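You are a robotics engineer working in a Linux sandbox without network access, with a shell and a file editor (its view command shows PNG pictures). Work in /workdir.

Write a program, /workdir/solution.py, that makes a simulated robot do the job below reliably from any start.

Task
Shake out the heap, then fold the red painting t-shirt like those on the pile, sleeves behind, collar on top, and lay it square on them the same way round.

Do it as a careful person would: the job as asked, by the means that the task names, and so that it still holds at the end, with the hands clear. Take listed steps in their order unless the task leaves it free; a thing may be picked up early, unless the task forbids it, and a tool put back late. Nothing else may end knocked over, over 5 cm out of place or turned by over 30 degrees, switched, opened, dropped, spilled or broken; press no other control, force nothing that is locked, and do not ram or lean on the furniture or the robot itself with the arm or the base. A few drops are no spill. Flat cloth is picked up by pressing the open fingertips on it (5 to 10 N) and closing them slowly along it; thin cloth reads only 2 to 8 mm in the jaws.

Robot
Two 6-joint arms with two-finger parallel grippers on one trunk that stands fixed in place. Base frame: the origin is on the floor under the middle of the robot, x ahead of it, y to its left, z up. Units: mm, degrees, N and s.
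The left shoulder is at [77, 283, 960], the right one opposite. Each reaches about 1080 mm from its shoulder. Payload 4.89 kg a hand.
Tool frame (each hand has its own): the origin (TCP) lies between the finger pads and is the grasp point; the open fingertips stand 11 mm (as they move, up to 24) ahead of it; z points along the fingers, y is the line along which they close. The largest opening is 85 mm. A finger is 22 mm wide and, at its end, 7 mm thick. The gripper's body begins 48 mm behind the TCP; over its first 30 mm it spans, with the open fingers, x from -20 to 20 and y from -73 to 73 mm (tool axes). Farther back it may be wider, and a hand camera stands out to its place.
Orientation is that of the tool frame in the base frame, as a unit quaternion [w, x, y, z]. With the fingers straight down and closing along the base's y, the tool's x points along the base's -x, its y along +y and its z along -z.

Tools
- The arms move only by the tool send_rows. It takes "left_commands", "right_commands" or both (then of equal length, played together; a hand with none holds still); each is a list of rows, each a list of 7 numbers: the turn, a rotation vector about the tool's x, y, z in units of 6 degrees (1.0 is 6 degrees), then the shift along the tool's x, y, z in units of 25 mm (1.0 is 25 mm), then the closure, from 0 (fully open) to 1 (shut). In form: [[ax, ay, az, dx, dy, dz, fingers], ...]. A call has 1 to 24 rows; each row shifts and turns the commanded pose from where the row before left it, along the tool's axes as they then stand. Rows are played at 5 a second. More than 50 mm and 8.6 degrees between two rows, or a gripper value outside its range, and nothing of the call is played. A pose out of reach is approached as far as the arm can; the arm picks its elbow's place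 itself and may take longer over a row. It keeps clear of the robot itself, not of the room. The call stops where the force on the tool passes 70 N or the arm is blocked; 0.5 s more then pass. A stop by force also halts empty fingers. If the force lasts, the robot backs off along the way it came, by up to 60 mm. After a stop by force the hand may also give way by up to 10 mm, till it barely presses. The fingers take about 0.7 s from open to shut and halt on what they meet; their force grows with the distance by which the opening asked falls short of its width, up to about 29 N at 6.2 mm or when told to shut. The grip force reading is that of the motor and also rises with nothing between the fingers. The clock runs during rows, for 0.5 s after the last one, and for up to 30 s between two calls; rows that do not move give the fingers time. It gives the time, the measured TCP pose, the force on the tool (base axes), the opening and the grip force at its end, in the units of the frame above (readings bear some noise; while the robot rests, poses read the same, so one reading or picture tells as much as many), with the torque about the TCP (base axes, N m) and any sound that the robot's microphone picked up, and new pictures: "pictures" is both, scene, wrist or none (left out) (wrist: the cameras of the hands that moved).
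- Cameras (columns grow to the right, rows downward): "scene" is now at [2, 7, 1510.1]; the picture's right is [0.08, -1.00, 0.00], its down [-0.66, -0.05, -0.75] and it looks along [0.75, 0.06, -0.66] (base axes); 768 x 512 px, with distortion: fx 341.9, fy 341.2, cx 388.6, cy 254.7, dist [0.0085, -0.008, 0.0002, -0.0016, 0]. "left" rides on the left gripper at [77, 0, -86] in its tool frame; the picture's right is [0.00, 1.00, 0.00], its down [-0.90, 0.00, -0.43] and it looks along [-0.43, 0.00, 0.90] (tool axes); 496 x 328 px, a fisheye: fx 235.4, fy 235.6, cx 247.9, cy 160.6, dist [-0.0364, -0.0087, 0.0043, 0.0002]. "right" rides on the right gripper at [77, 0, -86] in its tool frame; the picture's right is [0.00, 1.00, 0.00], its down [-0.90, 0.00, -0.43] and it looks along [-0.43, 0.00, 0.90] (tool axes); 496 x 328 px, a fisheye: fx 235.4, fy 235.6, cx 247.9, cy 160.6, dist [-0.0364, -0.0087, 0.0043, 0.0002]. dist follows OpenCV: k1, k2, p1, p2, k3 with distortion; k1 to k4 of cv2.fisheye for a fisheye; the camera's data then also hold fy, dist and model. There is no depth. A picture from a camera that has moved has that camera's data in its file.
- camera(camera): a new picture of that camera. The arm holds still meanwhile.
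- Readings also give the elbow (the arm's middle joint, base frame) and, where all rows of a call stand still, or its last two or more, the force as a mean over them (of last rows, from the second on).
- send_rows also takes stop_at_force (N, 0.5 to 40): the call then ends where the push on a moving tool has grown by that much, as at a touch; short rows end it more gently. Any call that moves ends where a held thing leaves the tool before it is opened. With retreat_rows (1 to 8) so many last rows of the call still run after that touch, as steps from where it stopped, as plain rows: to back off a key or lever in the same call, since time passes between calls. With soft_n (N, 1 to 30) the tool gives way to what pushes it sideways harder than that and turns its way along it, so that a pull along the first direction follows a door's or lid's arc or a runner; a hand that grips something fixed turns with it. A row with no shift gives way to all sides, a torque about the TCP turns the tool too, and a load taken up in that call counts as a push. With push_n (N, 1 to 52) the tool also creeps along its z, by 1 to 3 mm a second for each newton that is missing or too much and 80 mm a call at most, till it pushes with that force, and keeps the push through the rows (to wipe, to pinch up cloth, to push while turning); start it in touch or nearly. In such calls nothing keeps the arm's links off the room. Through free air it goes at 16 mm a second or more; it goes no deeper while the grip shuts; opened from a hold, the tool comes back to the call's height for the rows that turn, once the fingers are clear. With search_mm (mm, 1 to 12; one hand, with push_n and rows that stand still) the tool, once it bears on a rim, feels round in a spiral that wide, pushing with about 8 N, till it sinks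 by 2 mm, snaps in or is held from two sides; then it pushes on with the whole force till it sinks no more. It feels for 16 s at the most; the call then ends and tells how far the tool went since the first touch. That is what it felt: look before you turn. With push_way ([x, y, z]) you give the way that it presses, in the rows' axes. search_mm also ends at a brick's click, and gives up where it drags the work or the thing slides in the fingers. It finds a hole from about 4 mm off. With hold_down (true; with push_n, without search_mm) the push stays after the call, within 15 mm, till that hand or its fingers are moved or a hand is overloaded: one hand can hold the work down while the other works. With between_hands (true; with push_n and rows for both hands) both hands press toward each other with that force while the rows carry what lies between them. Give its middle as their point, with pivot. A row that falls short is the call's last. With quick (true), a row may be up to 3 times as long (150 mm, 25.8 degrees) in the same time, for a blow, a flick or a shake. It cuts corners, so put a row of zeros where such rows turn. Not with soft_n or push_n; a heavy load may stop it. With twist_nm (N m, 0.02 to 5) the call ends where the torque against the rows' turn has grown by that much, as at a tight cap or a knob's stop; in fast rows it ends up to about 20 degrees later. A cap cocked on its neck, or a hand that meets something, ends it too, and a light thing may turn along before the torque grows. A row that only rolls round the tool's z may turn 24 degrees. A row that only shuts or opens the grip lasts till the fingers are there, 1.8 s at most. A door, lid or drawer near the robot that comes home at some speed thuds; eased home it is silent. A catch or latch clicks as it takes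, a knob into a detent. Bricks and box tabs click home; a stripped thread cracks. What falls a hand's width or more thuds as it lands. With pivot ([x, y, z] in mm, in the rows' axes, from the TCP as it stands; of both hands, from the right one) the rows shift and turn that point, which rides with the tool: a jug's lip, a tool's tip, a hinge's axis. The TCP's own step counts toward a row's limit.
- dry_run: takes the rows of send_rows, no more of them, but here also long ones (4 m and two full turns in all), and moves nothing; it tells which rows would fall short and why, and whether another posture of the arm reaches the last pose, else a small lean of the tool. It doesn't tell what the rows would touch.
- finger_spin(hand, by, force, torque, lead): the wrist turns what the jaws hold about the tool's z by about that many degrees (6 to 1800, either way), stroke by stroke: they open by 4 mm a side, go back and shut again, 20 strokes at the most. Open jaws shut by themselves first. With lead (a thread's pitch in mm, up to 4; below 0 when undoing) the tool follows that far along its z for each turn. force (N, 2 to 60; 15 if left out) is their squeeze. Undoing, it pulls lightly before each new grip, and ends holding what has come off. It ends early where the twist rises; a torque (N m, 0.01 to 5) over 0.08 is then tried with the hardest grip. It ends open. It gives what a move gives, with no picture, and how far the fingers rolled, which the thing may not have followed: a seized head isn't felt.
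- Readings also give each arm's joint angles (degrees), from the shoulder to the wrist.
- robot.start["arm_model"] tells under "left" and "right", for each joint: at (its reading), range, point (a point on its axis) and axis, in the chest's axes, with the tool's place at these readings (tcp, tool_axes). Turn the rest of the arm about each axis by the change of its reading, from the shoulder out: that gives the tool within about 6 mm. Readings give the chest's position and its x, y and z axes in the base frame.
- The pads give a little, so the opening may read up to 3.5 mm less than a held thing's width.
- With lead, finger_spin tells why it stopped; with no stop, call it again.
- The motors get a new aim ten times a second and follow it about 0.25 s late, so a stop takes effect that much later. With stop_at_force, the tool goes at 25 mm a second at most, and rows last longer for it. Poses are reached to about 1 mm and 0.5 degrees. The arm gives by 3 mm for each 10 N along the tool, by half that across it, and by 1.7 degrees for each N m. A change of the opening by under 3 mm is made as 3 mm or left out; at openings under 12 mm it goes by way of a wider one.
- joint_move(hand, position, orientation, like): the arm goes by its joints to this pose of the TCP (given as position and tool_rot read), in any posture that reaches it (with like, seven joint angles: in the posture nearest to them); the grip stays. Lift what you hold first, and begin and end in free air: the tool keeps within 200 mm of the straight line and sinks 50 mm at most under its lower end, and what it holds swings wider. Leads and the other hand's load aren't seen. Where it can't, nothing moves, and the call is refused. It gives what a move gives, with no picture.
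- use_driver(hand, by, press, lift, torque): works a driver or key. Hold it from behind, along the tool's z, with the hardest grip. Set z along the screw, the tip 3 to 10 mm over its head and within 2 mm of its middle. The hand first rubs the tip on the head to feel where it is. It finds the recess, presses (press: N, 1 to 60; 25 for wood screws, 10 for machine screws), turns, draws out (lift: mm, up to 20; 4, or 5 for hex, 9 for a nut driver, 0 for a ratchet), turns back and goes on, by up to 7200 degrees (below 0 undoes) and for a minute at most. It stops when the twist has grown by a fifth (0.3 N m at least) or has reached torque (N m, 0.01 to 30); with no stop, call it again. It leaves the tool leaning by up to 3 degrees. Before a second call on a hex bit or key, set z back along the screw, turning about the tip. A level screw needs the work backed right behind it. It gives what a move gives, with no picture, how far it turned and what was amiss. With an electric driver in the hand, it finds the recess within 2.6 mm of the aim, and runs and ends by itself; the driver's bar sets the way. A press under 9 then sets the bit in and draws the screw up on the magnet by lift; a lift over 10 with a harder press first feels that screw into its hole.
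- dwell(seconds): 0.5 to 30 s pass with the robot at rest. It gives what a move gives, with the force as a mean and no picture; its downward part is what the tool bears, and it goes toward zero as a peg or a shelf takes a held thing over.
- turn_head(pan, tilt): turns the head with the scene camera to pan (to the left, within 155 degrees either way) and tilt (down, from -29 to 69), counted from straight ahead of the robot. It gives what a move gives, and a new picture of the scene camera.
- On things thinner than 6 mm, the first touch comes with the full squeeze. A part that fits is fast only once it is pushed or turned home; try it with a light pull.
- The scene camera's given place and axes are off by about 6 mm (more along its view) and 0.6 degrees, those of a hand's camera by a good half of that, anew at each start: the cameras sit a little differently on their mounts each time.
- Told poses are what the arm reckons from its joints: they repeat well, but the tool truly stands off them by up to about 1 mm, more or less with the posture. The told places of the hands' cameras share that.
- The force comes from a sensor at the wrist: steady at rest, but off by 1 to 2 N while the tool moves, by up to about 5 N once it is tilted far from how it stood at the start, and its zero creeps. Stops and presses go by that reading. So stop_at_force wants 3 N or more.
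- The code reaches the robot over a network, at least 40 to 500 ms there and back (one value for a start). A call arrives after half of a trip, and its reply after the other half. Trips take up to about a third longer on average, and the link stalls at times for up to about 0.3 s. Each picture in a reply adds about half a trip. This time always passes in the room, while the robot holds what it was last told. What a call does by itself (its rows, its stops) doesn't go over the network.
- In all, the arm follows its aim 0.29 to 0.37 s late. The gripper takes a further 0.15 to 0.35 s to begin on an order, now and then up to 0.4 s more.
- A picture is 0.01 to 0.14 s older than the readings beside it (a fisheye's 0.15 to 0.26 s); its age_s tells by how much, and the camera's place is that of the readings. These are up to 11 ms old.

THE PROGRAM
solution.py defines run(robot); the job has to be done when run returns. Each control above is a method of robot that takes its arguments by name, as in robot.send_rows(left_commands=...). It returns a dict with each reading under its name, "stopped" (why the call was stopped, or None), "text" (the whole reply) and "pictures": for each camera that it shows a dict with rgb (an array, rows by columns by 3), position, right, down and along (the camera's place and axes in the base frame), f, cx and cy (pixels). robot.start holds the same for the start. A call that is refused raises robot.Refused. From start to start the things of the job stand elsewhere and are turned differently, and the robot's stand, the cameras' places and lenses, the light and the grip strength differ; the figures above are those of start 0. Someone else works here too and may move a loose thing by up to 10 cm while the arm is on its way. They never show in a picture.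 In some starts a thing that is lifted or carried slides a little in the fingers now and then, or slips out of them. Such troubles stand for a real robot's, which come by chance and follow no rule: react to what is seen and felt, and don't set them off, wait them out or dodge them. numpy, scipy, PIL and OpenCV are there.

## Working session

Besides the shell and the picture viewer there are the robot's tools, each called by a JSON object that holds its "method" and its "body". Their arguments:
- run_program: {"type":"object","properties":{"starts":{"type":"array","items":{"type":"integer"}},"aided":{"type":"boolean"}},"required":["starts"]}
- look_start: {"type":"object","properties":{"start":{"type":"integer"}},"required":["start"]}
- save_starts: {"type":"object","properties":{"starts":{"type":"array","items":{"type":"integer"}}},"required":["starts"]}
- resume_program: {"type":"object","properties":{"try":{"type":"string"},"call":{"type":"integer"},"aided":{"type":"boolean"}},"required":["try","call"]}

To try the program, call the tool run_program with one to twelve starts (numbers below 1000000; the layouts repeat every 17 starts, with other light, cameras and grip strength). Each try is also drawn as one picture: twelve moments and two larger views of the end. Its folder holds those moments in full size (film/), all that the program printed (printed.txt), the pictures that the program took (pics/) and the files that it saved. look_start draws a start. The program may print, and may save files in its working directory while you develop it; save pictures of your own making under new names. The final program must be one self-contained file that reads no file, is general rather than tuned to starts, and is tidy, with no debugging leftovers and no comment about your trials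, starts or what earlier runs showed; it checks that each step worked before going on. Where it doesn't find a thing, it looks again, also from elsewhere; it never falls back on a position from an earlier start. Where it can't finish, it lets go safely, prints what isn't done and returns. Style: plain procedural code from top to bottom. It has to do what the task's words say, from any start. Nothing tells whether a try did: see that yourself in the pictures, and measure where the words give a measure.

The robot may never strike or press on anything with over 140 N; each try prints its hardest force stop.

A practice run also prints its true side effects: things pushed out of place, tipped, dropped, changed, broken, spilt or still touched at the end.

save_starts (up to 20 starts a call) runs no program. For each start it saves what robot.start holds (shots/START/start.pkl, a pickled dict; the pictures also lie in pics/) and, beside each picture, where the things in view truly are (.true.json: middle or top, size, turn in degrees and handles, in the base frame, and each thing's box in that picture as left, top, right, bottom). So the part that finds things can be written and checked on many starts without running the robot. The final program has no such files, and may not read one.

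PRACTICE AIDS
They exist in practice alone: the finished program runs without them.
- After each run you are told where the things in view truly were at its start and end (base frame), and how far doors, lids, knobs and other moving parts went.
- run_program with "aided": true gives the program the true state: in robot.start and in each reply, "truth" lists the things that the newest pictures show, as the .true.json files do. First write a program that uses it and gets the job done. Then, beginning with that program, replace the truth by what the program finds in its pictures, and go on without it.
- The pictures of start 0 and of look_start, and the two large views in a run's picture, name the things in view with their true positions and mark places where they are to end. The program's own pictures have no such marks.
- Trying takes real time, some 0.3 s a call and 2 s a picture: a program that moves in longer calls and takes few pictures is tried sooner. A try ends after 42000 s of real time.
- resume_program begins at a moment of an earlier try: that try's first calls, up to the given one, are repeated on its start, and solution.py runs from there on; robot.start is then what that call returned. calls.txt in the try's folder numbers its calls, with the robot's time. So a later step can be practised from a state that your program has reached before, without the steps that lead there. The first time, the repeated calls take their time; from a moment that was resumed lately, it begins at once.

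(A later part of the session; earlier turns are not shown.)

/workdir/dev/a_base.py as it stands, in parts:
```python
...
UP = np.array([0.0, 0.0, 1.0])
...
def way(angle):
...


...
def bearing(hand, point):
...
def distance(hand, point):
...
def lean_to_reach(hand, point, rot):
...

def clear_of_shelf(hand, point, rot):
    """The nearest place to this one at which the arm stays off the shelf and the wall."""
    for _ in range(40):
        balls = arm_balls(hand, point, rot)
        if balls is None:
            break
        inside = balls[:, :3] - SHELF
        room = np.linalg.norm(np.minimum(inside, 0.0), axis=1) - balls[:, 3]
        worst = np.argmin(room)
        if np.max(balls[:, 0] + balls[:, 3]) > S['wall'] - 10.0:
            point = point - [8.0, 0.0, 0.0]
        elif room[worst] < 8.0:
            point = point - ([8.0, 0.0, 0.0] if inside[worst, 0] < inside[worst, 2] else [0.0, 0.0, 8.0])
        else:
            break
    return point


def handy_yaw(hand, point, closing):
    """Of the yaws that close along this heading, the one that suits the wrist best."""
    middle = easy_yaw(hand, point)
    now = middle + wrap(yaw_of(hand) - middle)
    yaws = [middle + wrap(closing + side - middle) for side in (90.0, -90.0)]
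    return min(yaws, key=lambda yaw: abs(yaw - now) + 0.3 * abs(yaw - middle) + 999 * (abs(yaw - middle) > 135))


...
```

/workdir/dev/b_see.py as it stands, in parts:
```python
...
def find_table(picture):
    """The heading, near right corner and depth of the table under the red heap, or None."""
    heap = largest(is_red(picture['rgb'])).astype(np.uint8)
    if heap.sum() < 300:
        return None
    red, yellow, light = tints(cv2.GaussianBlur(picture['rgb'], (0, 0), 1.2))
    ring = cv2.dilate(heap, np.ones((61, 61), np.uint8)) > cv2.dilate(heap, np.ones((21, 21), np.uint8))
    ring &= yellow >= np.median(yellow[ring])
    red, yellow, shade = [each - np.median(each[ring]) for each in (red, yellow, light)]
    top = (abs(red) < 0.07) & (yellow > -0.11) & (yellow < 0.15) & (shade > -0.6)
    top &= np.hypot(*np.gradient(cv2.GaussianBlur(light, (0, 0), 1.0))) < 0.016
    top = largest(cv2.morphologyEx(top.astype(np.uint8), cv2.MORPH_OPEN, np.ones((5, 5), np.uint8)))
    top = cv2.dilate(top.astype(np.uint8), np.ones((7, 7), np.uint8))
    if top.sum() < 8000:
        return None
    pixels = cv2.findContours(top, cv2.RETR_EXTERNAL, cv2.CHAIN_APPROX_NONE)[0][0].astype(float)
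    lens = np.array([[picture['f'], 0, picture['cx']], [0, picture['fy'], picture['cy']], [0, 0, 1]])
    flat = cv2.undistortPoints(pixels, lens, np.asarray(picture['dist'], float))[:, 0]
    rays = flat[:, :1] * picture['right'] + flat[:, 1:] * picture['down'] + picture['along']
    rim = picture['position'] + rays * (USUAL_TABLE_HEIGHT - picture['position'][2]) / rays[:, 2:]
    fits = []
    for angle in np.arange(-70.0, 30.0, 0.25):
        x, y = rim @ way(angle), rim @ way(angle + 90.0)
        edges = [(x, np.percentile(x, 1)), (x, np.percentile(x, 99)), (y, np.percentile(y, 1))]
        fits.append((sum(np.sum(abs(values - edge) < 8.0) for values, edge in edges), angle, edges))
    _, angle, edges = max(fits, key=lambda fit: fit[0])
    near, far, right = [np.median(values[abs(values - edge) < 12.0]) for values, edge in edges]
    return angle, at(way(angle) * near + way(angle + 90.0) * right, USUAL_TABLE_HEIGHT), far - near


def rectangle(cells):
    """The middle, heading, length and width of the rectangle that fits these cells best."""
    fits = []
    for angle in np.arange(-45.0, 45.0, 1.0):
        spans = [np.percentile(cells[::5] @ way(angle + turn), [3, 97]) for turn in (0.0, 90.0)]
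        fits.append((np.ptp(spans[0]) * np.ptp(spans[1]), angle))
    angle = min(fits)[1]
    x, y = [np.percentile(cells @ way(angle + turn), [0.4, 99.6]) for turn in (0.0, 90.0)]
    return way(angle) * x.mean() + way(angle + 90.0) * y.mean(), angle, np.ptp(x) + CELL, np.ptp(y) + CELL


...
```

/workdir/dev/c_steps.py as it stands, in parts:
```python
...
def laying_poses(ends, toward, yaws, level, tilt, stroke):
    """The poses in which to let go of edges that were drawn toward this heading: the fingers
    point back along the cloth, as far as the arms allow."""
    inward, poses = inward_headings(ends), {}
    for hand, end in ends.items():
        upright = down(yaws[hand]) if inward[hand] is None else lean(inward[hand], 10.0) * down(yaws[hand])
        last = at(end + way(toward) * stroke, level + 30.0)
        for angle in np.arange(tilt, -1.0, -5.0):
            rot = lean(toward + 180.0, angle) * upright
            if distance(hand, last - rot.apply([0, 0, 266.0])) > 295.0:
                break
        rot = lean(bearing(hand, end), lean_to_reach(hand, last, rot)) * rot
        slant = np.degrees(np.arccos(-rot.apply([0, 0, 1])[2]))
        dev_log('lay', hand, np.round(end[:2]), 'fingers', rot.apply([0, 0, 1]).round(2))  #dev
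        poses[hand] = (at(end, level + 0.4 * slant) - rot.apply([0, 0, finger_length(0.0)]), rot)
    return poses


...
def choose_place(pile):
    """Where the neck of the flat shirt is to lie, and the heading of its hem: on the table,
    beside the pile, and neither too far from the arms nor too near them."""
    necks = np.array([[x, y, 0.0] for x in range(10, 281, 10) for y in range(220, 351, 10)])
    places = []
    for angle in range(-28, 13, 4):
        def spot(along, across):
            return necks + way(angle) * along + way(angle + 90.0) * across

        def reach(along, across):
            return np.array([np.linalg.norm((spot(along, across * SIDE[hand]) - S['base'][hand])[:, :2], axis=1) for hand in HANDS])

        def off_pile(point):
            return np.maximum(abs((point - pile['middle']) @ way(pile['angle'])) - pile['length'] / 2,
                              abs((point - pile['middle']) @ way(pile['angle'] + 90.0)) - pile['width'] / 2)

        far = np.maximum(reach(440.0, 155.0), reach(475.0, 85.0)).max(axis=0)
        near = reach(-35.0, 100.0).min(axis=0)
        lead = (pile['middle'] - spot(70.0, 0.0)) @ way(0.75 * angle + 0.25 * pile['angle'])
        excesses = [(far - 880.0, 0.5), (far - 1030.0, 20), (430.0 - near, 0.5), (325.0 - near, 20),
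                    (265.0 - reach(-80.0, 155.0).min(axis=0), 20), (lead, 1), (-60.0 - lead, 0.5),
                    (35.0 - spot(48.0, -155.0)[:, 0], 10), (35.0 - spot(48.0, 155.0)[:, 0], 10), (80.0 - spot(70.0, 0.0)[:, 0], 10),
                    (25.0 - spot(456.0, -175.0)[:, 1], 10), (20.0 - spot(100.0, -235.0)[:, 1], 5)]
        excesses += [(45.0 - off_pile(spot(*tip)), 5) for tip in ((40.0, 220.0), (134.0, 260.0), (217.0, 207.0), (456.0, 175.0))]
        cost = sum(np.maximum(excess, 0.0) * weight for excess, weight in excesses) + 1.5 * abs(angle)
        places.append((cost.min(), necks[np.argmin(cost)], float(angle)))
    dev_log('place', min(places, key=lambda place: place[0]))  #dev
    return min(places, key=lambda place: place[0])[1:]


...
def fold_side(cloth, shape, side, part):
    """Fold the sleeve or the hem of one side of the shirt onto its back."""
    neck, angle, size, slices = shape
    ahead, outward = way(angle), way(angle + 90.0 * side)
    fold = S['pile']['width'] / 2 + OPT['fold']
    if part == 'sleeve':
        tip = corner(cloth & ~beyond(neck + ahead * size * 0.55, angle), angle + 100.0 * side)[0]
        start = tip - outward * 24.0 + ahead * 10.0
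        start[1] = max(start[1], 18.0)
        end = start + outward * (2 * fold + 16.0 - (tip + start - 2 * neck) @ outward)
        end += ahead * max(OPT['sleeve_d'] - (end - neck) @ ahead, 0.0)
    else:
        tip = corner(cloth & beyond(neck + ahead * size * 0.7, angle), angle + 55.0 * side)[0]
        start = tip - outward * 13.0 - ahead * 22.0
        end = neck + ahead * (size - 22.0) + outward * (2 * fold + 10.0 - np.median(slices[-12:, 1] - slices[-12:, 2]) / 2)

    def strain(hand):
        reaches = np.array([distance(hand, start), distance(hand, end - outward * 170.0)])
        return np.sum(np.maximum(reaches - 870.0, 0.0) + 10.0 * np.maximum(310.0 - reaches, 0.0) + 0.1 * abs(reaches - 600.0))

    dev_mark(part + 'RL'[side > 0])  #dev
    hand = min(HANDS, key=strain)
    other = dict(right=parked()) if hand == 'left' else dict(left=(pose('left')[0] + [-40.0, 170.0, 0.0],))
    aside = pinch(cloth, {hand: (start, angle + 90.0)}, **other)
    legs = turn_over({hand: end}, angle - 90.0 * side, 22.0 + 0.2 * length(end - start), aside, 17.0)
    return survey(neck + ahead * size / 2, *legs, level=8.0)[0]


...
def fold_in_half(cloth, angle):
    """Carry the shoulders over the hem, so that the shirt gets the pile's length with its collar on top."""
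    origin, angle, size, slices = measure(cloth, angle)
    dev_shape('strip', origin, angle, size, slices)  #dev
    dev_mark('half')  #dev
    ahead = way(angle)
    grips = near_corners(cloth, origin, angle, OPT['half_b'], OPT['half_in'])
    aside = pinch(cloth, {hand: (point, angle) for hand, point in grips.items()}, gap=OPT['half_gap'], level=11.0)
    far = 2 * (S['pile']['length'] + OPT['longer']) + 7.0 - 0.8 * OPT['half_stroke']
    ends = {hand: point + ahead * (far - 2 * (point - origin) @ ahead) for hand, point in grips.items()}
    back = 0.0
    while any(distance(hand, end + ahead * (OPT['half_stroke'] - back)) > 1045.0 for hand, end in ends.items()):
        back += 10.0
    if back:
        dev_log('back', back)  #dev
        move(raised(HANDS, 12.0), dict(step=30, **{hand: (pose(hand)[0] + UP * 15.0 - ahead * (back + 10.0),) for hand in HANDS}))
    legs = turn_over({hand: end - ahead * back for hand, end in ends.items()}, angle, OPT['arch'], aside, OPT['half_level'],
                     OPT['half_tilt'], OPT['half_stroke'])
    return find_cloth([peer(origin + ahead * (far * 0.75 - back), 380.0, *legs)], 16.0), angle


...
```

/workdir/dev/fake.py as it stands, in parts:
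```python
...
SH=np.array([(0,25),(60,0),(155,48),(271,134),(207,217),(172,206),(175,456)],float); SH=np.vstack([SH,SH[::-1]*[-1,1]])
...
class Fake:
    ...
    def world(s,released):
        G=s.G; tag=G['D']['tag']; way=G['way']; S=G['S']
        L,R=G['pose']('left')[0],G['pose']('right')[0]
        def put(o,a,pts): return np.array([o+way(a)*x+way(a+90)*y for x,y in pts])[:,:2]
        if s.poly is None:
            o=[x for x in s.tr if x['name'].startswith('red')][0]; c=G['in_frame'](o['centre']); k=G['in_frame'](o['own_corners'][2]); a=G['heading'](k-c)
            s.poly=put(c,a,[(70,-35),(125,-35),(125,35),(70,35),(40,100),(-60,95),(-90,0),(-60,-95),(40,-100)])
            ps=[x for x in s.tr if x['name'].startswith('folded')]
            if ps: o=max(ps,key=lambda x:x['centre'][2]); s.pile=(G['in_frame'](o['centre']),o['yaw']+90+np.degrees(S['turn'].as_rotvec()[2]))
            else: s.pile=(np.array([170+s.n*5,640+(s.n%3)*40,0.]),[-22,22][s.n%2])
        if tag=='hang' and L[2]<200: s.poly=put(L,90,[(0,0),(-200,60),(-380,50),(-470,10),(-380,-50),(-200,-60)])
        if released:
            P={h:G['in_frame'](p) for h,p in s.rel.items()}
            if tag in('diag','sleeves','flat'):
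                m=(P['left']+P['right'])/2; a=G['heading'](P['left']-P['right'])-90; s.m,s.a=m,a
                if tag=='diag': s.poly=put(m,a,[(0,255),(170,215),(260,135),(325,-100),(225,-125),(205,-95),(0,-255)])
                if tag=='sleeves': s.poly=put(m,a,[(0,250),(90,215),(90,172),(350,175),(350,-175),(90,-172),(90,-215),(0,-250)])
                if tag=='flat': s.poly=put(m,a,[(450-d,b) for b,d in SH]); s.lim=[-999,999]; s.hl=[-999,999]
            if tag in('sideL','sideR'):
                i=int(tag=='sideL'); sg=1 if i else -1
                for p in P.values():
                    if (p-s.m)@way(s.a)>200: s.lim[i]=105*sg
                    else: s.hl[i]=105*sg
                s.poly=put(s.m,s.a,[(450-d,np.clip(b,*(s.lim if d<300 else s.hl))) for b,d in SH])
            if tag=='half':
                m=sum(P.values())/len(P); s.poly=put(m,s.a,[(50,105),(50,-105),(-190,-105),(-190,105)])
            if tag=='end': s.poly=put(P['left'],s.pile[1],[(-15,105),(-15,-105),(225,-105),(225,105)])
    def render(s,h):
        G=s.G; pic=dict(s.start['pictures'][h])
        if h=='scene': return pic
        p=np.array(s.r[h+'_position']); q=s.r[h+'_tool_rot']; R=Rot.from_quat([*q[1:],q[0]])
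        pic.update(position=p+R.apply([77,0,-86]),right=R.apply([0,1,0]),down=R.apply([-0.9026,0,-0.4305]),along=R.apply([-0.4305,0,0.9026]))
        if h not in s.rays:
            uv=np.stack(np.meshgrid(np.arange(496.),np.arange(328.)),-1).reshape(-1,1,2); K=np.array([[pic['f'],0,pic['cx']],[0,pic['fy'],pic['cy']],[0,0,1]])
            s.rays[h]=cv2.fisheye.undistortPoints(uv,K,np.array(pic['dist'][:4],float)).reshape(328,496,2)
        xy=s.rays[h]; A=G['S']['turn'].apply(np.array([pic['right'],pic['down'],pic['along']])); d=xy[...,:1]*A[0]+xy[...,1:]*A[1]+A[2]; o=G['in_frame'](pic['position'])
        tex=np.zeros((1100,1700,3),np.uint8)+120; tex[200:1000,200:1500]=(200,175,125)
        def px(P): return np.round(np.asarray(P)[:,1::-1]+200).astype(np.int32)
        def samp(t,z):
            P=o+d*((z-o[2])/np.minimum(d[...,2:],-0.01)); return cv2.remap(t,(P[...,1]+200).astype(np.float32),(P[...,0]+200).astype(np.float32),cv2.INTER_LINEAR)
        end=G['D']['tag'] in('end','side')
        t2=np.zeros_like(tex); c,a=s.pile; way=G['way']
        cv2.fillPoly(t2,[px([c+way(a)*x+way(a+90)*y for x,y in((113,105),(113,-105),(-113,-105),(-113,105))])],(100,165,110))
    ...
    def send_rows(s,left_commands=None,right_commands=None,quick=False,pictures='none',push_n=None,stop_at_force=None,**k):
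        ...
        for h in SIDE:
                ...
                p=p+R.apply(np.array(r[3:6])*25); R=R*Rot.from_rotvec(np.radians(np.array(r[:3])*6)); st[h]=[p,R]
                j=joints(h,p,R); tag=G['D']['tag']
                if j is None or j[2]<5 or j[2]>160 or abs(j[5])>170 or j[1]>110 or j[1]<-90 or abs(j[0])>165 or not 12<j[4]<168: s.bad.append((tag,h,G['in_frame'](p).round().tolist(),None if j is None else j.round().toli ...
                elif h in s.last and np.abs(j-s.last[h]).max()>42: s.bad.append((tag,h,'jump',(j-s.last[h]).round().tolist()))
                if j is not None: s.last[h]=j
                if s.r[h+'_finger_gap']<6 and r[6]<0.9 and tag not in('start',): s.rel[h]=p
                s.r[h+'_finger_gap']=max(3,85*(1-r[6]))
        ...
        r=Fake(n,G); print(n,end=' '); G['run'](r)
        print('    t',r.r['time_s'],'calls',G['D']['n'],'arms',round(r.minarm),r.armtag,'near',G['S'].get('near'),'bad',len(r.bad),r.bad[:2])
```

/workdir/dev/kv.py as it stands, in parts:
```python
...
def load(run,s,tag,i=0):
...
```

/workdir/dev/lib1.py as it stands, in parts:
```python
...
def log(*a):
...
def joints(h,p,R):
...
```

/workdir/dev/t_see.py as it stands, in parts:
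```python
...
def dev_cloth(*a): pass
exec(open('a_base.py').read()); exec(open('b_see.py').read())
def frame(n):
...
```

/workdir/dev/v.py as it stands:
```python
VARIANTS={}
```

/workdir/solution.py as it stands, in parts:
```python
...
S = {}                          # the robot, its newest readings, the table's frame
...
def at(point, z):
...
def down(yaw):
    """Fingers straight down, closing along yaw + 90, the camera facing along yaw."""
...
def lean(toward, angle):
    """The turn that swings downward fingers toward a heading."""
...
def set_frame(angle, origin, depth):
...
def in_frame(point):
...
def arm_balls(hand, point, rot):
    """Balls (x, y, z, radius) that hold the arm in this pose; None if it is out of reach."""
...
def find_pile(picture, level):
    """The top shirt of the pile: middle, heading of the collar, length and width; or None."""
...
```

```bash
cd /workdir/dev; python3 - <<'E'
s=open('fake.py').read()
a=s.index("        if tag=='hang' and"); b=s.index("    def render")
s=s[:a]+'''        if released:
            P={h:G['in_frame'](p) for h,p in s.rel.items()}
            if tag=='rope':
                e=P['left']; st=np.array([425,e[1]+np.sqrt(600**2-(425-e[0])**2),0]); s.poly=put(e,G['heading'](st-e),[(-10,0),(200,60),(380,50),(550,0),(380,-50),(200,-60)])
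            if tag in('diag','sleeves','flat'):
                m=(P['left']+P['right'])/2; a=G['heading'](P['left']-P['right'])-90; s.m,s.a=m,a
                if tag=='diag': s.poly=put(m,a,[(0,-225),(170,-195),(325,25),(260,85),(205,65),(0,235)])
                if tag=='sleeves': s.poly=put(m,a,[(0,-230),(50,-190),(280,-215),(352,120),(70,172),(60,215),(0,230)])
                if tag=='flat': s.poly=put(m,a,[(d-443,np.clip(b,-225,225)) for b,d in SH]); s.lim=[-225,225]; s.hl=[-999,999]
            if tag[:-1] in('sleeve','hem') and tag[-1] in 'LR':
                i=int(tag[-1]=='L'); (s.lim if tag[0]=='s' else s.hl)[i]=105*(1 if i else -1)
                s.poly=put(s.m,s.a,[(d-443,np.clip(b,*(s.lim if d<300 else s.hl))) for b,d in SH])
            if tag=='half':
                m=sum(P.values())/len(P); s.poly=put(m,s.a,[(50,105),(50,-105),(-190,-105),(-190,105)])
            if tag=='laid': s.poly=put(sum(P.values())/2,s.pile[1],[(-25,105),(-25,-105),(215,-105),(215,105)]); s.on=True
    def shove(s,p,R):
        G=s.G; way=G['way']; p=G['in_frame'](p); R=G['S']['turn']*R
        if G['D']['tag'] not in('fetch','return') or p[2]>22: return
        c,a=s.pile; yaw=G['split'](R)[1]; k=round((G['heading'](c-p)-a)/90); half=122 if k%2==0 else 113
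        if (c-p)@way(a+90*k)<half+2:
            na=a+(yaw-a+45)%90-45; nc=G['at'](p,0)+way(na+90*k)*half
            if getattr(s,'on',0): s.poly=(G['spin'](na-a).apply(np.c_[s.poly,np.zeros(len(s.poly))]-G['at'](c,0))+nc)[:,:2]
            s.pile=(nc,na)
'''+s[b:]
s=s.replace("end=G['D']['tag'] in('end','side')","end=getattr(s,'on',0)")
s=s.replace("                j=joints(h,p,R); tag=G['D']['tag']\n","""                j=joints(h,p,R); tag=G['D']['tag']
                if h=='left': s.shove(p,R)
                pf=G['in_frame'](p); w=G['in_frame'](p-R.apply([0,0,242]))
                if G['distance'](h,w)<(285 if pf[2]<70 else 240): s.bad.append((tag,h,'near',round(G['distance'](h,w)),pf.round().tolist()))
""")
s=s.replace("if x['name'].startswith('red')]","if x['name'].startswith('red paint')]")
s=s.replace("""            else: s.pile=(np.array([170+s.n*5,640+(s.n%3)*40,0.]),[-22,22][s.n%2])
""","""            else: s.pile=(np.array([170+s.n*5,640+(s.n%3)*40,0.]),[-22,22][s.n%2])
            K={0:(218,736,8),1:(219,734,14),2:(205,728,8),4:(158,672,3),5:(231,762,26),6:(188,628,12),7:(203,729,-1),8:(213,747,10),9:(180,685,-18),10:(205,651,-18),11:(209,655,-25),13:(215,674,-5),14:(175,647,5)}.get(s.n%17)
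            if K: s.pile=(np.array([K[0],K[1],0.]),K[2])
""")
s=s.replace("'bad',len(r.bad),r.bad[:2])","'bad',len(r.bad),r.bad[:3]); os.system(\"grep -h '^place\\|^fetch\\|^shift .* goal\\|^return\\|^back' log.txt | sed 's/np.float64//g;s/array//g' | cut -c1-70 | tr '\\n' '|'; echo\")")
open('fake.py','w').write(s)
E
time python3 fake.py 2>&1 | cut -c1-520
```

```text
/workdir/dev/fake.py:115: SyntaxWarning: invalid escape sequence '\|'
  print('    t',r.r['time_s'],'calls',G['D']['n'],'arms',round(r.minarm),r.armtag,'near',G['S'].get('near'),'bad',len(r.bad),r.bad[:3]); os.system("grep -h '^place\|^fetch\|^shift .* goal\|^return\|^back' log.txt | sed 's/np.float64//g;s/array//g' | cut -c1-70 | tr '\n' '|'; echo")
place ((68.00530684345046), ([ 50., 350.,   0.]), -20.0)|fetch: along -250 across 426 turn 32|shift 0 goal (([145.89454488, 309.30003529,   0.        ]), (-20.02607|fetch: along -171 across 11 turn 4|return: off [ 68. 416.   0.] turn 28|return: off [-2. 10.  0.] turn -12|
place ((81.08138422462355), ([120., 350.,   0.]), -20.0)|fetch: along -316 across 397 turn 31|shift 0 goal (([220.2181978, 310.9878742,   0.       ]), (-20.13663787|fetch: along -170 across 10 turn 4|return: off [ -4. 414.   0.] turn 27|return: off [-3.  9.  0.] turn 0|
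place ((71.59193306331618), ([ 70., 320.,   0.]), -16.0)|fetch: along -259 across 435 turn 28|shift 0 goal (([170.60936053, 285.28271761,   0.        ]), (-15.89760|fetch: along -171 across 11 turn -4|return: off [ 31. 432.   0.] turn 32|return: off [-3. 10.  0.] turn 3|
place ((98.9715565751722), ([130., 270.,   0.]), -8.0)|fetch: along -250 across 380 turn 34|shift 0 goal (([210.96878497, 252.89202358,   0.        ]), (-8.082635|fetch: along -170 across 10 turn -5|return: off [-27. 377.   0.] turn 39|return: off [-4. 10.  0.] turn 13|
place ((75.15846277579453), ([130., 270.,   0.]), -8.0)|fetch: along -302 across 404 turn 8|shift 0 goal (([233.45864602, 253.16911464,   0.        ]), (-7.943571|fetch: along -170 across 10 turn -4|return: off [-77. 409.   0.] turn 12|return: off [-66.  17.   0.] turn 4|return: off [-8. 13.  0.] turn 4|
place ((28.82845710043344), ([170., 270.,   0.]), -8.0)|fetch: along -280 across 495 turn 37|shift 0 goal (([269.4472595 , 256.29723206,   0.        ]), (-8.226790|fetch: along -169 across 9 turn -3|return: off [-40. 497.   0.] turn 40|return: off [-5.  7.  0.] turn 3|
place ((325.1672389725811), ([ 50., 240.,   0.]), -4.0)|fetch: along -149 across 397 turn 11|shift 0 goal (([141.81780619, 232.89081613,   0.        ]), (-3.865477|fetch: along -168 across 8 turn 3|return: off [ 46. 387.   0.] turn 8|return: off [15.  9.  0.] turn -2|
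place ((67.86809336404647), ([ 90., 350.,   0.]), -20.0)|fetch: along -292 across 399 turn 23|shift 0 goal (([182.85486161, 312.41817793,   0.        ]), (-19.98323|fetch: along -168 across 8 turn 3|return: off [ 18. 410.   0.] turn 20|return: off [-2.  8.  0.] turn 5|
place ((96.26278688877129), ([200., 270.,   0.]), -8.0)|fetch: along -324 across 480 turn 22|shift 0 goal (([297.18593153, 250.47974663,   0.        ]), (-7.908313|fetch: along -172 across 12 turn 3|return: off [-86. 485.   0.] turn 19|return: off [-4. 12.  0.] turn -5|
place ((64.25103987319774), ([230., 280.,   0.]), 12.0)|fetch: along -228 across 401 turn -33|shift 0 goal (([252.75817709, 289.85175372,   0.        ]), (12.042949|fetch: along -239 across 9 turn -4|return: off [-71. 386.   0.] turn -29|return: off [-64.  16.   0.] turn 3|return: off [-11.  -5.   0.] turn 2|
place ((180.30474717433904), ([ 10., 260.,   0.]), -8.0)|fetch: along -135 across 417 turn -5|shift 0 goal (([110.99159061, 242.85832304,   0.        ]), (-8.130097|fetch: along -171 across 11 turn -2|return: off [ 92. 397.   0.] turn -3|return: off [ 3. 11.  0.] turn 9|
place ((278.33066492613284), ([ 70., 260.,   0.]), -8.0)|
place ((132.62564508677121), ([220., 250.,   0.]), 0.0)|fetch: along -256 across 394 turn -24|shift 0 goal (([246.01936176, 246.        ,   0.        ]), (0.0))|fetch: along -240 across 10 turn 4|return: off [-16. 384.   0.] turn -28|return: off [-32.  15.   0.] turn 1|return: off [-7.  3.  0.] turn -7|
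place ((1386.8757947194122), ([ 20., 320.,   0.]), -28.0)|
place ((51.373951735712666), ([130., 270.,   0.]), -8.0)|fetch: along -277 across 382 turn 9|shift 0 goal (([230.7453285 , 253.86577408,   0.        ]), (-7.883082|fetch: along -168 across 8 turn 3|return: off [-56. 385.   0.] turn 6|return: off [-22.   9.   0.] turn -2|
place ((107.92675095663708), ([190., 270.,   0.]), -8.0)|
place ((108.85927024310602), ([200., 270.,   0.]), -8.0)|fetch: along -275 across 419 turn -10|shift 0 goal (([294.45195311, 250.33800833,   0.        ]), (-7.883231|fetch: along -171 across 12 turn 4|return: off [-47. 417.   0.] turn -14|return: off [-68.  26.   0.] turn 5|return: off [-11.   4.   0.] turn -1|
0 final off -6 -7 turn -9 size 247 x 220 fill 0.92
final off -6 -7 turn -9 size 243 x 214 fill 0.96
    t 163.6 calls 61 arms 68 ('laid', 55, 2, [5, 6], [[53.0, 435.0, 91.0], [7.0, 274.0, 91.0]]) near 35.0 bad 0 []
1 final off -3 -7 turn 0 size 245 x 216 fill 0.94
final off -3 -7 turn 0 size 240 x 209 fill 1.00
    t 166.0 calls 61 arms 41 ('laid', 55, 2, [5, 6], [[132.0, 434.0, 88.0], [80.0, 274.0, 91.0]]) near 70.0 bad 0 []
2 final off -6 7 turn 7 size 243 x 214 fill 0.96
final off -6 7 turn 7 size 245 x 216 fill 0.94
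    t 170.2 calls 61 arms 20 ('half', 47, 4, [9, 8], [[356.0, 318.0, 176.0], [322.0, 159.0, 178.0]]) near 35.0 bad 7 [('draw', 'left', [108.0, 409.0, 91.0], [-11.0, 30.0, 115.0, 143.0, 54.0, -171.0]), ('laid', 'left', [108.0, 409.0, 91.0], [-11.0, 30.0, 115.0, 143.0, 54.0, -171.0]), ('laid', 'left', [96.0, 413.0, 91.0], [-12.0, 29.0, 116.0, 142.0, 54.0, -172.0])]
3 final off -6 8 turn 9 size 245 x 217 fill 0.94
final off -6 8 turn 9 size 245 x 217 fill 0.94
    t 167.6 calls 61 arms 31 ('laid', 55, 2, [5, 6], [[109.0, 373.0, 91.0], [71.0, 210.0, 91.0]]) near 35.0 bad 0 []
4 final off -1 7 turn 8 size 246 x 217 fill 0.94
final off -1 7 turn 8 size 246 x 217 fill 0.95
    t 174.8 calls 63 arms 84 ('laid', 55, 2, [5, 6], [[139.0, 369.0, 86.0], [95.0, 208.0, 91.0]]) near 110.0 bad 0 []
5 final off -4 5 turn -1 size 245 x 216 fill 0.95
final off -4 5 turn -1 size 245 x 217 fill 0.94
    t 164.0 calls 61 arms 88 ('draw', 54, 12, [8, 8], [[191.0, 366.0, 90.0], [157.0, 202.0, 91.0]]) near 80.0 bad 0 []
6 final off -6 -5 turn -7 size 245 x 218 fill 0.94
final off -6 -5 turn -7 size 248 x 220 fill 0.92
    t 170.0 calls 62 arms 72 ('sleeves', 22, 7, [6, 6], [[435.0, 338.0, 135.0], [400.0, 75.0, 138.0]]) near 130.0 bad 2 [('laid', 'right', 'near', 211, [203.0, -29.0, 207.0]), ('laid', 'right', 'near', 199, [281.0, -87.0, 223.0])]
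7 final off -4 -5 turn 1 size 244 x 217 fill 0.94
final off -4 -5 turn 1 size 246 x 217 fill 0.95
    t 166.0 calls 61 arms 51 ('laid', 55, 2, [5, 6], [[93.0, 435.0, 89.0], [41.0, 276.0, 91.0]]) near 35.0 bad 0 []
8 final off -1 -6 turn -1 size 241 x 212 fill 0.98
final off -1 -6 turn -1 size 245 x 217 fill 0.94
    t 167.0 calls 61 arms 88 ('laid', 55, 2, [5, 6], [[191.0, 356.0, 86.0], [167.0, 190.0, 91.0]]) near 165.0 bad 0 []
9 final off -2 7 turn 7 size 243 x 214 fill 0.96
final off -2 7 turn 7 size 247 x 220 fill 0.93
    t 168.0 calls 63 arms 34 ('sleeveL', 36, 3, [8, 6], [[414.0, 635.0, 293.0], [329.0, 503.0, 138.0]]) near 120.0 bad 0 []
10 final off -4 4 turn 6 size 245 x 217 fill 0.94
final off -4 4 turn 6 size 243 x 215 fill 0.96
    t 162.8 calls 61 arms 89 ('half', 45, 2, [8, 8], [[58.0, 340.0, 33.0], [34.0, 170.0, 33.0]]) near 35.0 bad 0 []
11 half Trouble: a place is out of reach of the right arm
    t 129.1 calls 48 arms 71 ('half', 45, 3, [5, 6], [[118.0, 340.0, 33.0], [94.0, 170.0, 33.0]]) near 35.0 bad 0 []
12 final off 0 -8 turn -3 size 240 x 210 fill 1.00
final off 0 -8 turn -3 size 246 x 217 fill 0.94
    t 177.8 calls 64 arms 89 ('half', 45, 3, [8, 8], [[258.0, 335.0, 33.0], [258.0, 165.0, 33.0]]) near 120.0 bad 0 []
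13 half Trouble: a place is out of reach of the right arm
    t 133.7 calls 49 arms 26 ('flat', 26, 11, [1, 5], [[21.0, 493.0, 520.0], [-123.0, 222.0, 520.0]]) near 35.0 bad 0 []
14 final off -2 -5 turn -7 size 244 x 217 fill 0.94
final off -2 -5 turn -7 size 247 x 220 fill 0.93
    t 162.0 calls 61 arms 89 ('half', 45, 3, [8, 8], [[178.0, 350.0, 33.0], [154.0, 180.0, 33.0]]) near 100.0 bad 0 []
15 half Trouble: a place is out of reach of the right arm
    t 125.3 calls 48 arms 89 ('half', 45, 3, [8, 8], [[238.0, 349.0, 33.0], [214.0, 180.0, 33.0]]) near 35.0 bad 0 []
16 final off -1 -7 turn 1 size 247 x 220 fill 0.92
final off -1 -7 turn 1 size 242 x 212 fill 0.98
    t 177.8 calls 64 arms 88 ('laid', 56, 2, [5, 6], [[187.0, 354.0, 86.0], [165.0, 188.0, 91.0]]) near 150.0 bad 0 []
real	0m54.179s
user	0m54.754s
sys	0m2.528s
```

```bash
cd /workdir/dev; cat > t_rect.py <<'E'
import pickle,glob,numpy as np,cv2
exec(open('/workdir/solution.py').read())
dev_log=lambda *a:None
set_frame(0,[0,0,738],1e4)
for z in (25,45,100,160):
    print(z,[(t,max(r for r in range(800,1120,2) if arm_balls('right',at(S['base']['right']+way(0)*r,z),lean(0,t)*down(30)) is not None)) for t in (0,15,30,45,54,63,72)])
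def rect2(cells):
    z=(cells-cells.mean(axis=0))@[1,1j,0]
    return np.degrees(np.angle(-np.sum(z**4)))/4
old=rectangle; last={}
def rectangle(cells):
    last['a']=rect2(cells); last['c']=cells.mean(axis=0); return old(cells)
for f in sorted(glob.glob('/workdir/runs/00[89]_start*/k00[258]_start.pkl')):
    r=pickle.load(open(f,'rb')); set_frame(r['frame'][0],at(r['frame'][1],738),r['frame'][2])
    if 'left' not in r['pictures']: continue
    p=find_pile(r['pictures']['left'],33.)
    o=[x for x in r['truth'] if x['name'].startswith('folded')]
    if not p or not o: continue
    o=max(o,key=lambda x:x['centre'][2]); c=in_frame(o['centre']); a=o['yaw']+90-r['frame'][0]
    print(f[14:-10],'true',round(a),'old',round(p['angle']-a,1),'new',round(last['a']-a,1),'mid',(p['middle']-c)[:2].round(),(last['c']-c)[:2].round(),round(p['length']),round(p['width']))
E
python3 t_rect.py
```

```text
25 [(0, 912), (15, 972), (30, 1020), (45, 1050), (54, 1058), (63, 1056), (72, 1046)]
45 [(0, 910), (15, 972), (30, 1022), (45, 1052), (54, 1060), (63, 1060), (72, 1052)]
100 [(0, 904), (15, 968), (30, 1020), (45, 1056), (54, 1066), (63, 1070), (72, 1064)]
160 [(0, 894), (15, 960), (30, 1016), (45, 1056), (54, 1068), (63, 1074), (72, 1072)]
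008_start17/k002 true 8 old 2.0 new -2.9 mid [-4. -3.] [-4. -2.] 229 202
008_start17/k008 true 8 old -2.0 new -1.4 mid [-5. -0.] [-3. -1.] 226 206
008_start19/k002 true 7 old -1.2 new -1.9 mid [-4.  3.] [-2.  3.] 227 204
008_start19/k008 true 7 old -2.2 new -2.0 mid [-5.  3.] [-2.  2.] 225 204
008_start23/k002 true 12 old -0.2 new -2.0 mid [-3.  0.] [-1.  1.] 225 202
008_start23/k008 true 12 old -5.2 new -2.1 mid [-5.  1.] [-2. -0.] 223 205
008_start24/k002 true -1 old 0.8 new -2.6 mid [-1. -0.] [1. 0.] 226 200
008_start24/k008 true -1 old -3.2 new -2.5 mid [-2.  3.] [-0.  2.] 220 200
008_start25/k002 true 7 old -7.8 new -4.3 mid [  3. -10.] [ 3. -8.] 229 191
008_start25/k008 true 7 old 0.2 new -2.1 mid [ 1. -3.] [ 2. -2.] 229 205
008_start26/k002 true -18 old 0.8 new -2.1 mid [ 1. -1.] [ 3. -1.] 229 203
008_start26/k008 true -18 old -3.2 new -2.5 mid [-0.  1.] [ 1. -1.] 225 205
008_start28/k002 true -25 old -1.8 new -1.8 mid [-1. -1.] [ 1. -3.] 226 205
008_start28/k008 true -25 old -1.8 new -1.6 mid [-1. -1.] [ 0. -3.] 225 204
008_start30/k002 true -5 old -5.0 new -1.9 mid [-3.  1.] [-1. -1.] 226 208
008_start30/k008 true -5 old -3.0 new -1.9 mid [-4.  1.] [-2. -1.] 227 206
008_start35/k002 true 14 old 0.0 new -3.0 mid [-6. -1.] [-5. -1.] 228 203
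008_start35/k008 true 14 old 0.0 new -1.7 mid [-6. -0.] [-4.  0.] 228 204
008_start38/k002 true 3 old -3.8 new -1.6 mid [4. 1.] [ 6. -1.] 228 208
008_start38/k008 true 3 old -2.8 new -1.6 mid [ 3. -2.] [ 5. -3.] 228 206
008_start39/k002 true 26 old -12.5 new -2.6 mid [  0. -14.] [ -4. -15.] 236 192
008_start39/k008 true 26 old 1.5 new -1.0 mid [-0. -6.] [ 1. -4.] 227 203
008_start48/k002 true 5 old -3.0 new -1.7 mid [-1. -3.] [ 1. -4.] 223 203
008_start48/k008 true 5 old -2.0 new -1.6 mid [-3. -4.] [-1. -4.] 223 202
009_start17/k002 true 8 old -1.0 new -1.6 mid [-5.  0.] [-3.  0.] 226 204
009_start17/k005 true -2 old 1.0 new -1.4 mid [-4. -2.] [-3. -1.] 229 204
009_start17/k008 true -3 old 1.0 new -1.3 mid [-4. -1.] [-2. -1.] 228 204
009_start28/k002 true -25 old -0.8 new -1.7 mid [-1. -2.] [ 1. -3.] 227 205
009_start28/k005 true -10 old 5.2 new -13.2 mid [ 3. 30.] [ 5. 34.] 231 140
009_start30/k002 true -5 old -1.0 new -1.9 mid [-3. -0.] [-1. -1.] 227 204
009_start30/k005 true -20 old -3.0 new -2.1 mid [-4. -1.] [-2. -2.] 226 206
009_start30/k008 true 5 old -5.0 new -1.4 mid [-3. -1.] [-0. -3.] 228 208
009_start39/k002 true 26 old -6.5 new -1.8 mid [-2. -4.] [-2. -6.] 228 203
009_start39/k005 true -24 old -6.5 new -1.5 mid [-2. -2.] [-1. -5.] 226 209
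009_start39/k008 true 18 old -1.5 new -1.1 mid [-2. -4.] [ 0. -4.] 225 204
```

```bash
cd /workdir/dev; python3 - <<'E'
p='b_see.py'; s=open(p).read()
a=s.index("    fits = []\n    for angle in np.arange(-45.0"); b=s.index("    x, y = [np.percentile(cells @ way(angle + turn), [0.4")
s=s[:a]+"    angle = float(np.degrees(np.angle(-np.sum(((cells - cells.mean(axis=0)) @ [1, 1j, 0]) ** 4)))) / 4\n"+s[b:]
open(p,'w').write(s)
p='a_base.py'; s=open(p).read()
s=s.replace('''def clear_of_shelf(hand, point, rot):
    """The nearest place to this one at which the arm stays off the shelf and the wall."""
''','''def kept_clear(hand, point, rot):
    """The nearest place to this one at which the arm stays off the robot, the shelf and the wall."""
    wrist = point - rot.apply([0, 0, 242.0])
    point = point + way(bearing(hand, wrist)) * max((282.0 if point[2] < 100.0 else 250.0) - distance(hand, wrist), 0.0)
''').replace("clear_of_shelf(","kept_clear(").replace("abs(yaw - middle) > 135","abs(yaw - middle) > 120")
open(p,'w').write(s)
p='c_steps.py'; s=open(p).read()
s=s.replace('''            if distance(hand, last - rot.apply([0, 0, 266.0])) > 295.0:
                break
        rot = lean(bearing(hand, end), lean_to_reach(hand, last, rot)) * rot
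''','''            if distance(hand, last - rot.apply([0, 0, 266.0])) > 295.0 and arm_balls(hand, last + UP * 60.0, rot) is not None:
                break
        rot = lean(bearing(hand, end), lean_to_reach(hand, last - way(bearing(hand, end)) * 8.0, rot)) * rot
''')
s=s.replace("reach(475.0, 85.0)","reach(468.0, 80.0)").replace("(far - 1030.0, 20)","(far - 1020.0, 3), (far - 1050.0, 20)").replace("> 1045.0 for hand, end","> 1055.0 for hand, end")
s=s.replace("(lead, 1), (-60.0 - lead, 0.5)","(lead - 10.0, 1), (-50.0 - lead, 0.5)")
s=s.replace("""        start[1] = max(start[1], 18.0)
        end = start + outward * (2 * fold + 16.0""","""        end = start + outward * (2 * fold + 16.0""")
s=s.replace("""
    def strain(hand):""","""    inside = max(18.0 - start[1], 0.0) / abs(outward[1])
    start, end = start - outward * inside, end + outward * inside

    def strain(hand):""")
open(p,'w').write(s)
s=open('fake.py').read().replace('os.system("grep','os.system(r"grep').replace("| tr '\\n' '|'","| tr '\\n' '|'")
open('fake.py','w').write(s)
E
./mk.sh a_base.py b_see.py c_steps.py z_dev.py v.py; python3 -u fake.py 2>&1 | grep -v '^final' | cut -c1-420
```

```text
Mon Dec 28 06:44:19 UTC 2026
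0 final off -6 0 turn 0 size 240 x 210 fill 1.00
    t 166.0 calls 61 arms 55 ('laid', 55, 2, [5, 6], [[50.0, 446.0, 91.0], [-7.0, 289.0, 91.0]]) near 35.0 bad 0 []
place ((67.19931291618747), ([ 50., 350.,   0.]), -20.0)|fetch: along -235 across 422 turn 28|shift 0 goal (([136.90191003, 317.1679742 ,   0.        ]), -19.932619|fetch: along -168 across 8 turn 0|return: off [ 78. 411.   0.] turn 28|return: off [-1.  8.  0.] turn 0|
1 final off -3 -0 turn 0 size 240 x 210 fill 1.00
    t 167.2 calls 61 arms 32 ('half', 45, 2, [9, 8], [[182.0, 413.0, 33.0], [126.0, 257.0, 33.0]]) near 70.0 bad 0 []
place ((81.0321779809081), ([120., 350.,   0.]), -20.0)|fetch: along -305 across 395 turn 34|shift 0 goal (([212.20053378, 316.29150568,   0.        ]), -20.033919|fetch: along -168 across 8 turn 0|return: off [  4. 410.   0.] turn 34|return: off [-2.  7.  0.] turn 0|
2 final off -6 -0 turn 0 size 239 x 210 fill 1.00
    t 172.6 calls 61 arms 22 ('laid', 55, 2, [5, 6], [[49.0, 413.0, 91.0], [3.0, 252.0, 91.0]]) near 35.0 bad 0 []
place ((64.08410703068371), ([ 50., 320.,   0.]), -16.0)|fetch: along -230 across 438 turn 24|shift 0 goal (([144.98485407, 290.26332827,   0.        ]), -15.851873|fetch: along -169 across 8 turn 0|return: off [ 58. 430.   0.] turn 24|return: off [-1.  7.  0.] turn 0|
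3 final off -6 0 turn -0 size 239 x 210 fill 1.00
    t 171.2 calls 61 arms 31 ('half', 47, 0, [9, 8], [[206.0, 342.0, 90.0], [184.0, 176.0, 90.0]]) near 35.0 bad 0 []
place ((79.87245376139919), ([130., 270.,   0.]), -8.0)|fetch: along -247 across 378 turn 30|shift 0 goal (([210.79432738, 254.94002762,   0.        ]), -7.9317961|fetch: along -168 across 8 turn 0|return: off [-27. 378.   0.] turn 30|return: off [-3.  8.  0.] turn 0|
4 final off 0 -0 turn -0 size 242 x 210 fill 0.99
    t 165.2 calls 61 arms 89 ('half', 45, 3, [8, 8], [[178.0, 345.0, 33.0], [178.0, 175.0, 33.0]]) near 110.0 bad 0 []
place ((79.61972793296266), ([140., 260.,   0.]), 0.0)|fetch: along -244 across 412 turn 3|shift 0 goal (([233.91318646, 260.        ,   0.        ]), 0.0)|fetch: along -168 across 8 turn 0|return: off [-76. 404.   0.] turn 3|return: off [-11.   8.   0.] turn 0|
5 final off -5 0 turn 0 size 240 x 210 fill 1.00
    t 165.4 calls 61 arms 88 ('laid', 55, 2, [8, 8], [[146.0, 363.0, 90.0], [121.0, 198.0, 91.0]]) near 80.0 bad 0 []
place ((25.395564977733358), ([160., 270.,   0.]), -8.0)|fetch: along -262 across 498 turn 34|shift 0 goal (([255.77254204, 255.79050557,   0.        ]), -7.8534131|fetch: along -169 across 8 turn 0|return: off [-26. 499.   0.] turn 34|return: off [-4.  7.  0.] turn 0|
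6 final off -6 0 turn -0 size 240 x 210 fill 1.00
    t 169.6 calls 62 arms 72 ('sleeves', 22, 7, [6, 6], [[435.0, 338.0, 135.0], [400.0, 75.0, 138.0]]) near 130.0 bad 0 []
place ((315.60314640511854), ([ 50., 240.,   0.]), -4.0)|fetch: along -151 across 396 turn 16|shift 0 goal (([142.84774794, 233.95065741,   0.        ]), -4.0041729|fetch: along -168 across 7 turn 0|return: off [ 45. 387.   0.] turn 16|return: off [21.  9.  0.] turn 0|
7 final off -3 -0 turn 0 size 239 x 210 fill 1.00
    t 166.0 calls 61 arms 44 ('laid', 55, 2, [5, 6], [[89.0, 444.0, 89.0], [28.0, 288.0, 91.0]]) near 35.0 bad 0 []
place ((68.37209948273956), ([ 80., 350.,   0.]), -20.0)|fetch: along -281 across 398 turn 19|shift 0 goal (([171.85976994, 316.62210056,   0.        ]), -20.056020|fetch: along -168 across 8 turn 0|return: off [ 28. 405.   0.] turn 19|return: off [-0.  8.  0.] turn 0|
8 final off 0 0 turn -0 size 240 x 210 fill 1.00
    t 167.4 calls 61 arms 89 ('half', 45, 3, [8, 8], [[248.0, 345.0, 33.0], [248.0, 175.0, 33.0]]) near 165.0 bad 0 []
place ((101.10827098817393), ([210., 260.,   0.]), 0.0)|fetch: along -247 across 489 turn 10|shift 0 goal (([291.40835085, 258.        ,   0.        ]), 2.84217094|fetch: along -169 across 8 turn 0|return: off [-78. 481.   0.] turn 10|return: off [-1.  8.  0.] turn 0|
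9 final off -3 0 turn 0 size 240 x 211 fill 1.00
    t 168.2 calls 63 arms 34 ('sleeveL', 36, 3, [8, 6], [[414.0, 635.0, 293.0], [329.0, 503.0, 138.0]]) near 120.0 bad 0 []
place ((65.44492692065847), ([230., 280.,   0.]), 12.0)|fetch: along -223 across 404 turn -30|shift 0 goal (([269.1681655 , 290.72981599,   0.        ]), 12.0424612|fetch: along -218 across 8 turn 0|return: off [-87. 386.   0.] turn -30|return: off [-57.  11.   0.] turn 0|return: off [-9. -4.  0.] turn 0|
10 final off -4 -0 turn 0 size 240 x 210 fill 1.00
    t 165.4 calls 61 arms 89 ('half', 45, 3, [8, 8], [[68.0, 340.0, 33.0], [44.0, 170.0, 33.0]]) near 35.0 bad 0 []
place ((149.40100520114547), ([ 20., 260.,   0.]), -8.0)|fetch: along -132 across 414 turn -10|shift 0 goal (([112.05061478, 246.06316416,   0.        ]), -7.9435715|fetch: along -168 across 8 turn 0|return: off [ 92. 397.   0.] turn -10|return: off [2. 7. 0.] turn 0|
11 final off -1 0 turn -0 size 239 x 210 fill 1.00
    t 171.6 calls 62 arms 32 ('half', 45, 2, [9, 8], [[118.0, 336.0, 33.0], [94.0, 170.0, 33.0]]) near 35.0 bad 0 []
place ((307.5422299088312), ([ 70., 260.,   0.]), -8.0)|fetch: along -179 across 414 turn -17|shift 0 goal (([162.38725388, 243.00236484,   0.        ]), -7.9073383|fetch: along -168 across 8 turn 0|return: off [ 45. 404.   0.] turn -17|return: off [-14.  12.   0.] turn 0|
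12 final off -1 -0 turn 0 size 240 x 210 fill 1.00
    t 179.8 calls 64 arms 49 ('laid', 57, 2, [5, 6], [[147.0, 485.0, 86.0], [80.0, 331.0, 91.0]]) near 120.0 bad 0 []
place ((137.36861436116993), ([250., 350.,   0.]), -20.0)|fetch: along -379 across 266 turn -2|shift 30 goal (([223.70881758, 359.14483363,   0.        ]), -20.07152|fetch: along -340 across 265 turn -2|shift 0 goal (([223.70881758, 359.14483363,   0.        ]), -20.071524|fetch: along -288 across 8 turn 0|return: off [  3. 274.   0.] turn -2|return: off [-66.  34.   0.] turn 0|return: off [-5.  6.  0.] turn 0|
13 final off 1 -1 turn -0 size 240 x 210 fill 1.00
    t 180.4 calls 64 arms 15 ('flat', 26, 10, [1, 5], [[21.0, 522.0, 520.0], [-122.0, 253.0, 520.0]]) near 35.0 bad 0 []
place ((1194.8011627098708), ([ 20., 350.,   0.]), -28.0)|back 10.0|fetch: along -230 across 384 turn 23|shift 0 goal (([ 89.88250305, 305.40931441,   0.        ]), -27.950972|fetch: along -168 across 7 turn 0|return: off [122. 362.   0.] turn 23|return: off [1. 7. 0.] turn 0|
14 final off -2 -0 turn -0 size 240 x 210 fill 1.00
    t 164.2 calls 61 arms 89 ('half', 45, 3, [8, 8], [[188.0, 350.0, 33.0], [164.0, 180.0, 33.0]]) near 100.0 bad 0 []
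place ((61.77731612562024), ([140., 270.,   0.]), -8.0)|fetch: along -283 across 379 turn 13|shift 0 goal (([237.01984043, 255.59665148,   0.        ]), -7.8290162|fetch: along -168 across 8 turn 0|return: off [-63. 383.   0.] turn 13|return: off [-24.   8.   0.] turn 0|
15 final off -6 0 turn 0 size 240 x 210 fill 1.00
    t 165.2 calls 61 arms 89 ('draw', 54, 12, [8, 8], [[188.0, 363.0, 91.0], [164.0, 197.0, 91.0]]) near 35.0 bad 0 []
place ((81.79252241943232), ([190., 270.,   0.]), -8.0)|fetch: along -252 across 374 turn 30|shift 0 goal (([274.08285773, 257.66906045,   0.        ]), -8.2462771|fetch: along -168 across 8 turn 0|return: off [-30. 375.   0.] turn 30|return: off [-3.  8.  0.] turn 0|
16 final off -1 -0 turn 0 size 240 x 210 fill 1.00
    t 178.0 calls 64 arms 78 ('laid', 56, 2, [5, 6], [[178.0, 363.0, 86.0], [146.0, 199.0, 91.0]]) near 150.0 bad 0 []
place ((113.06465654719301), ([190., 270.,   0.]), -8.0)|fetch: along -257 across 415 turn -14|shift 0 goal (([280.68102774, 256.16469224,   0.        ]), -7.9696143|fetch: along -168 across 8 turn 0|return: off [-32. 416.   0.] turn -14|return: off [-81.  30.   0.] turn 0|return: off [-7.  3.  0.] turn 0|
```

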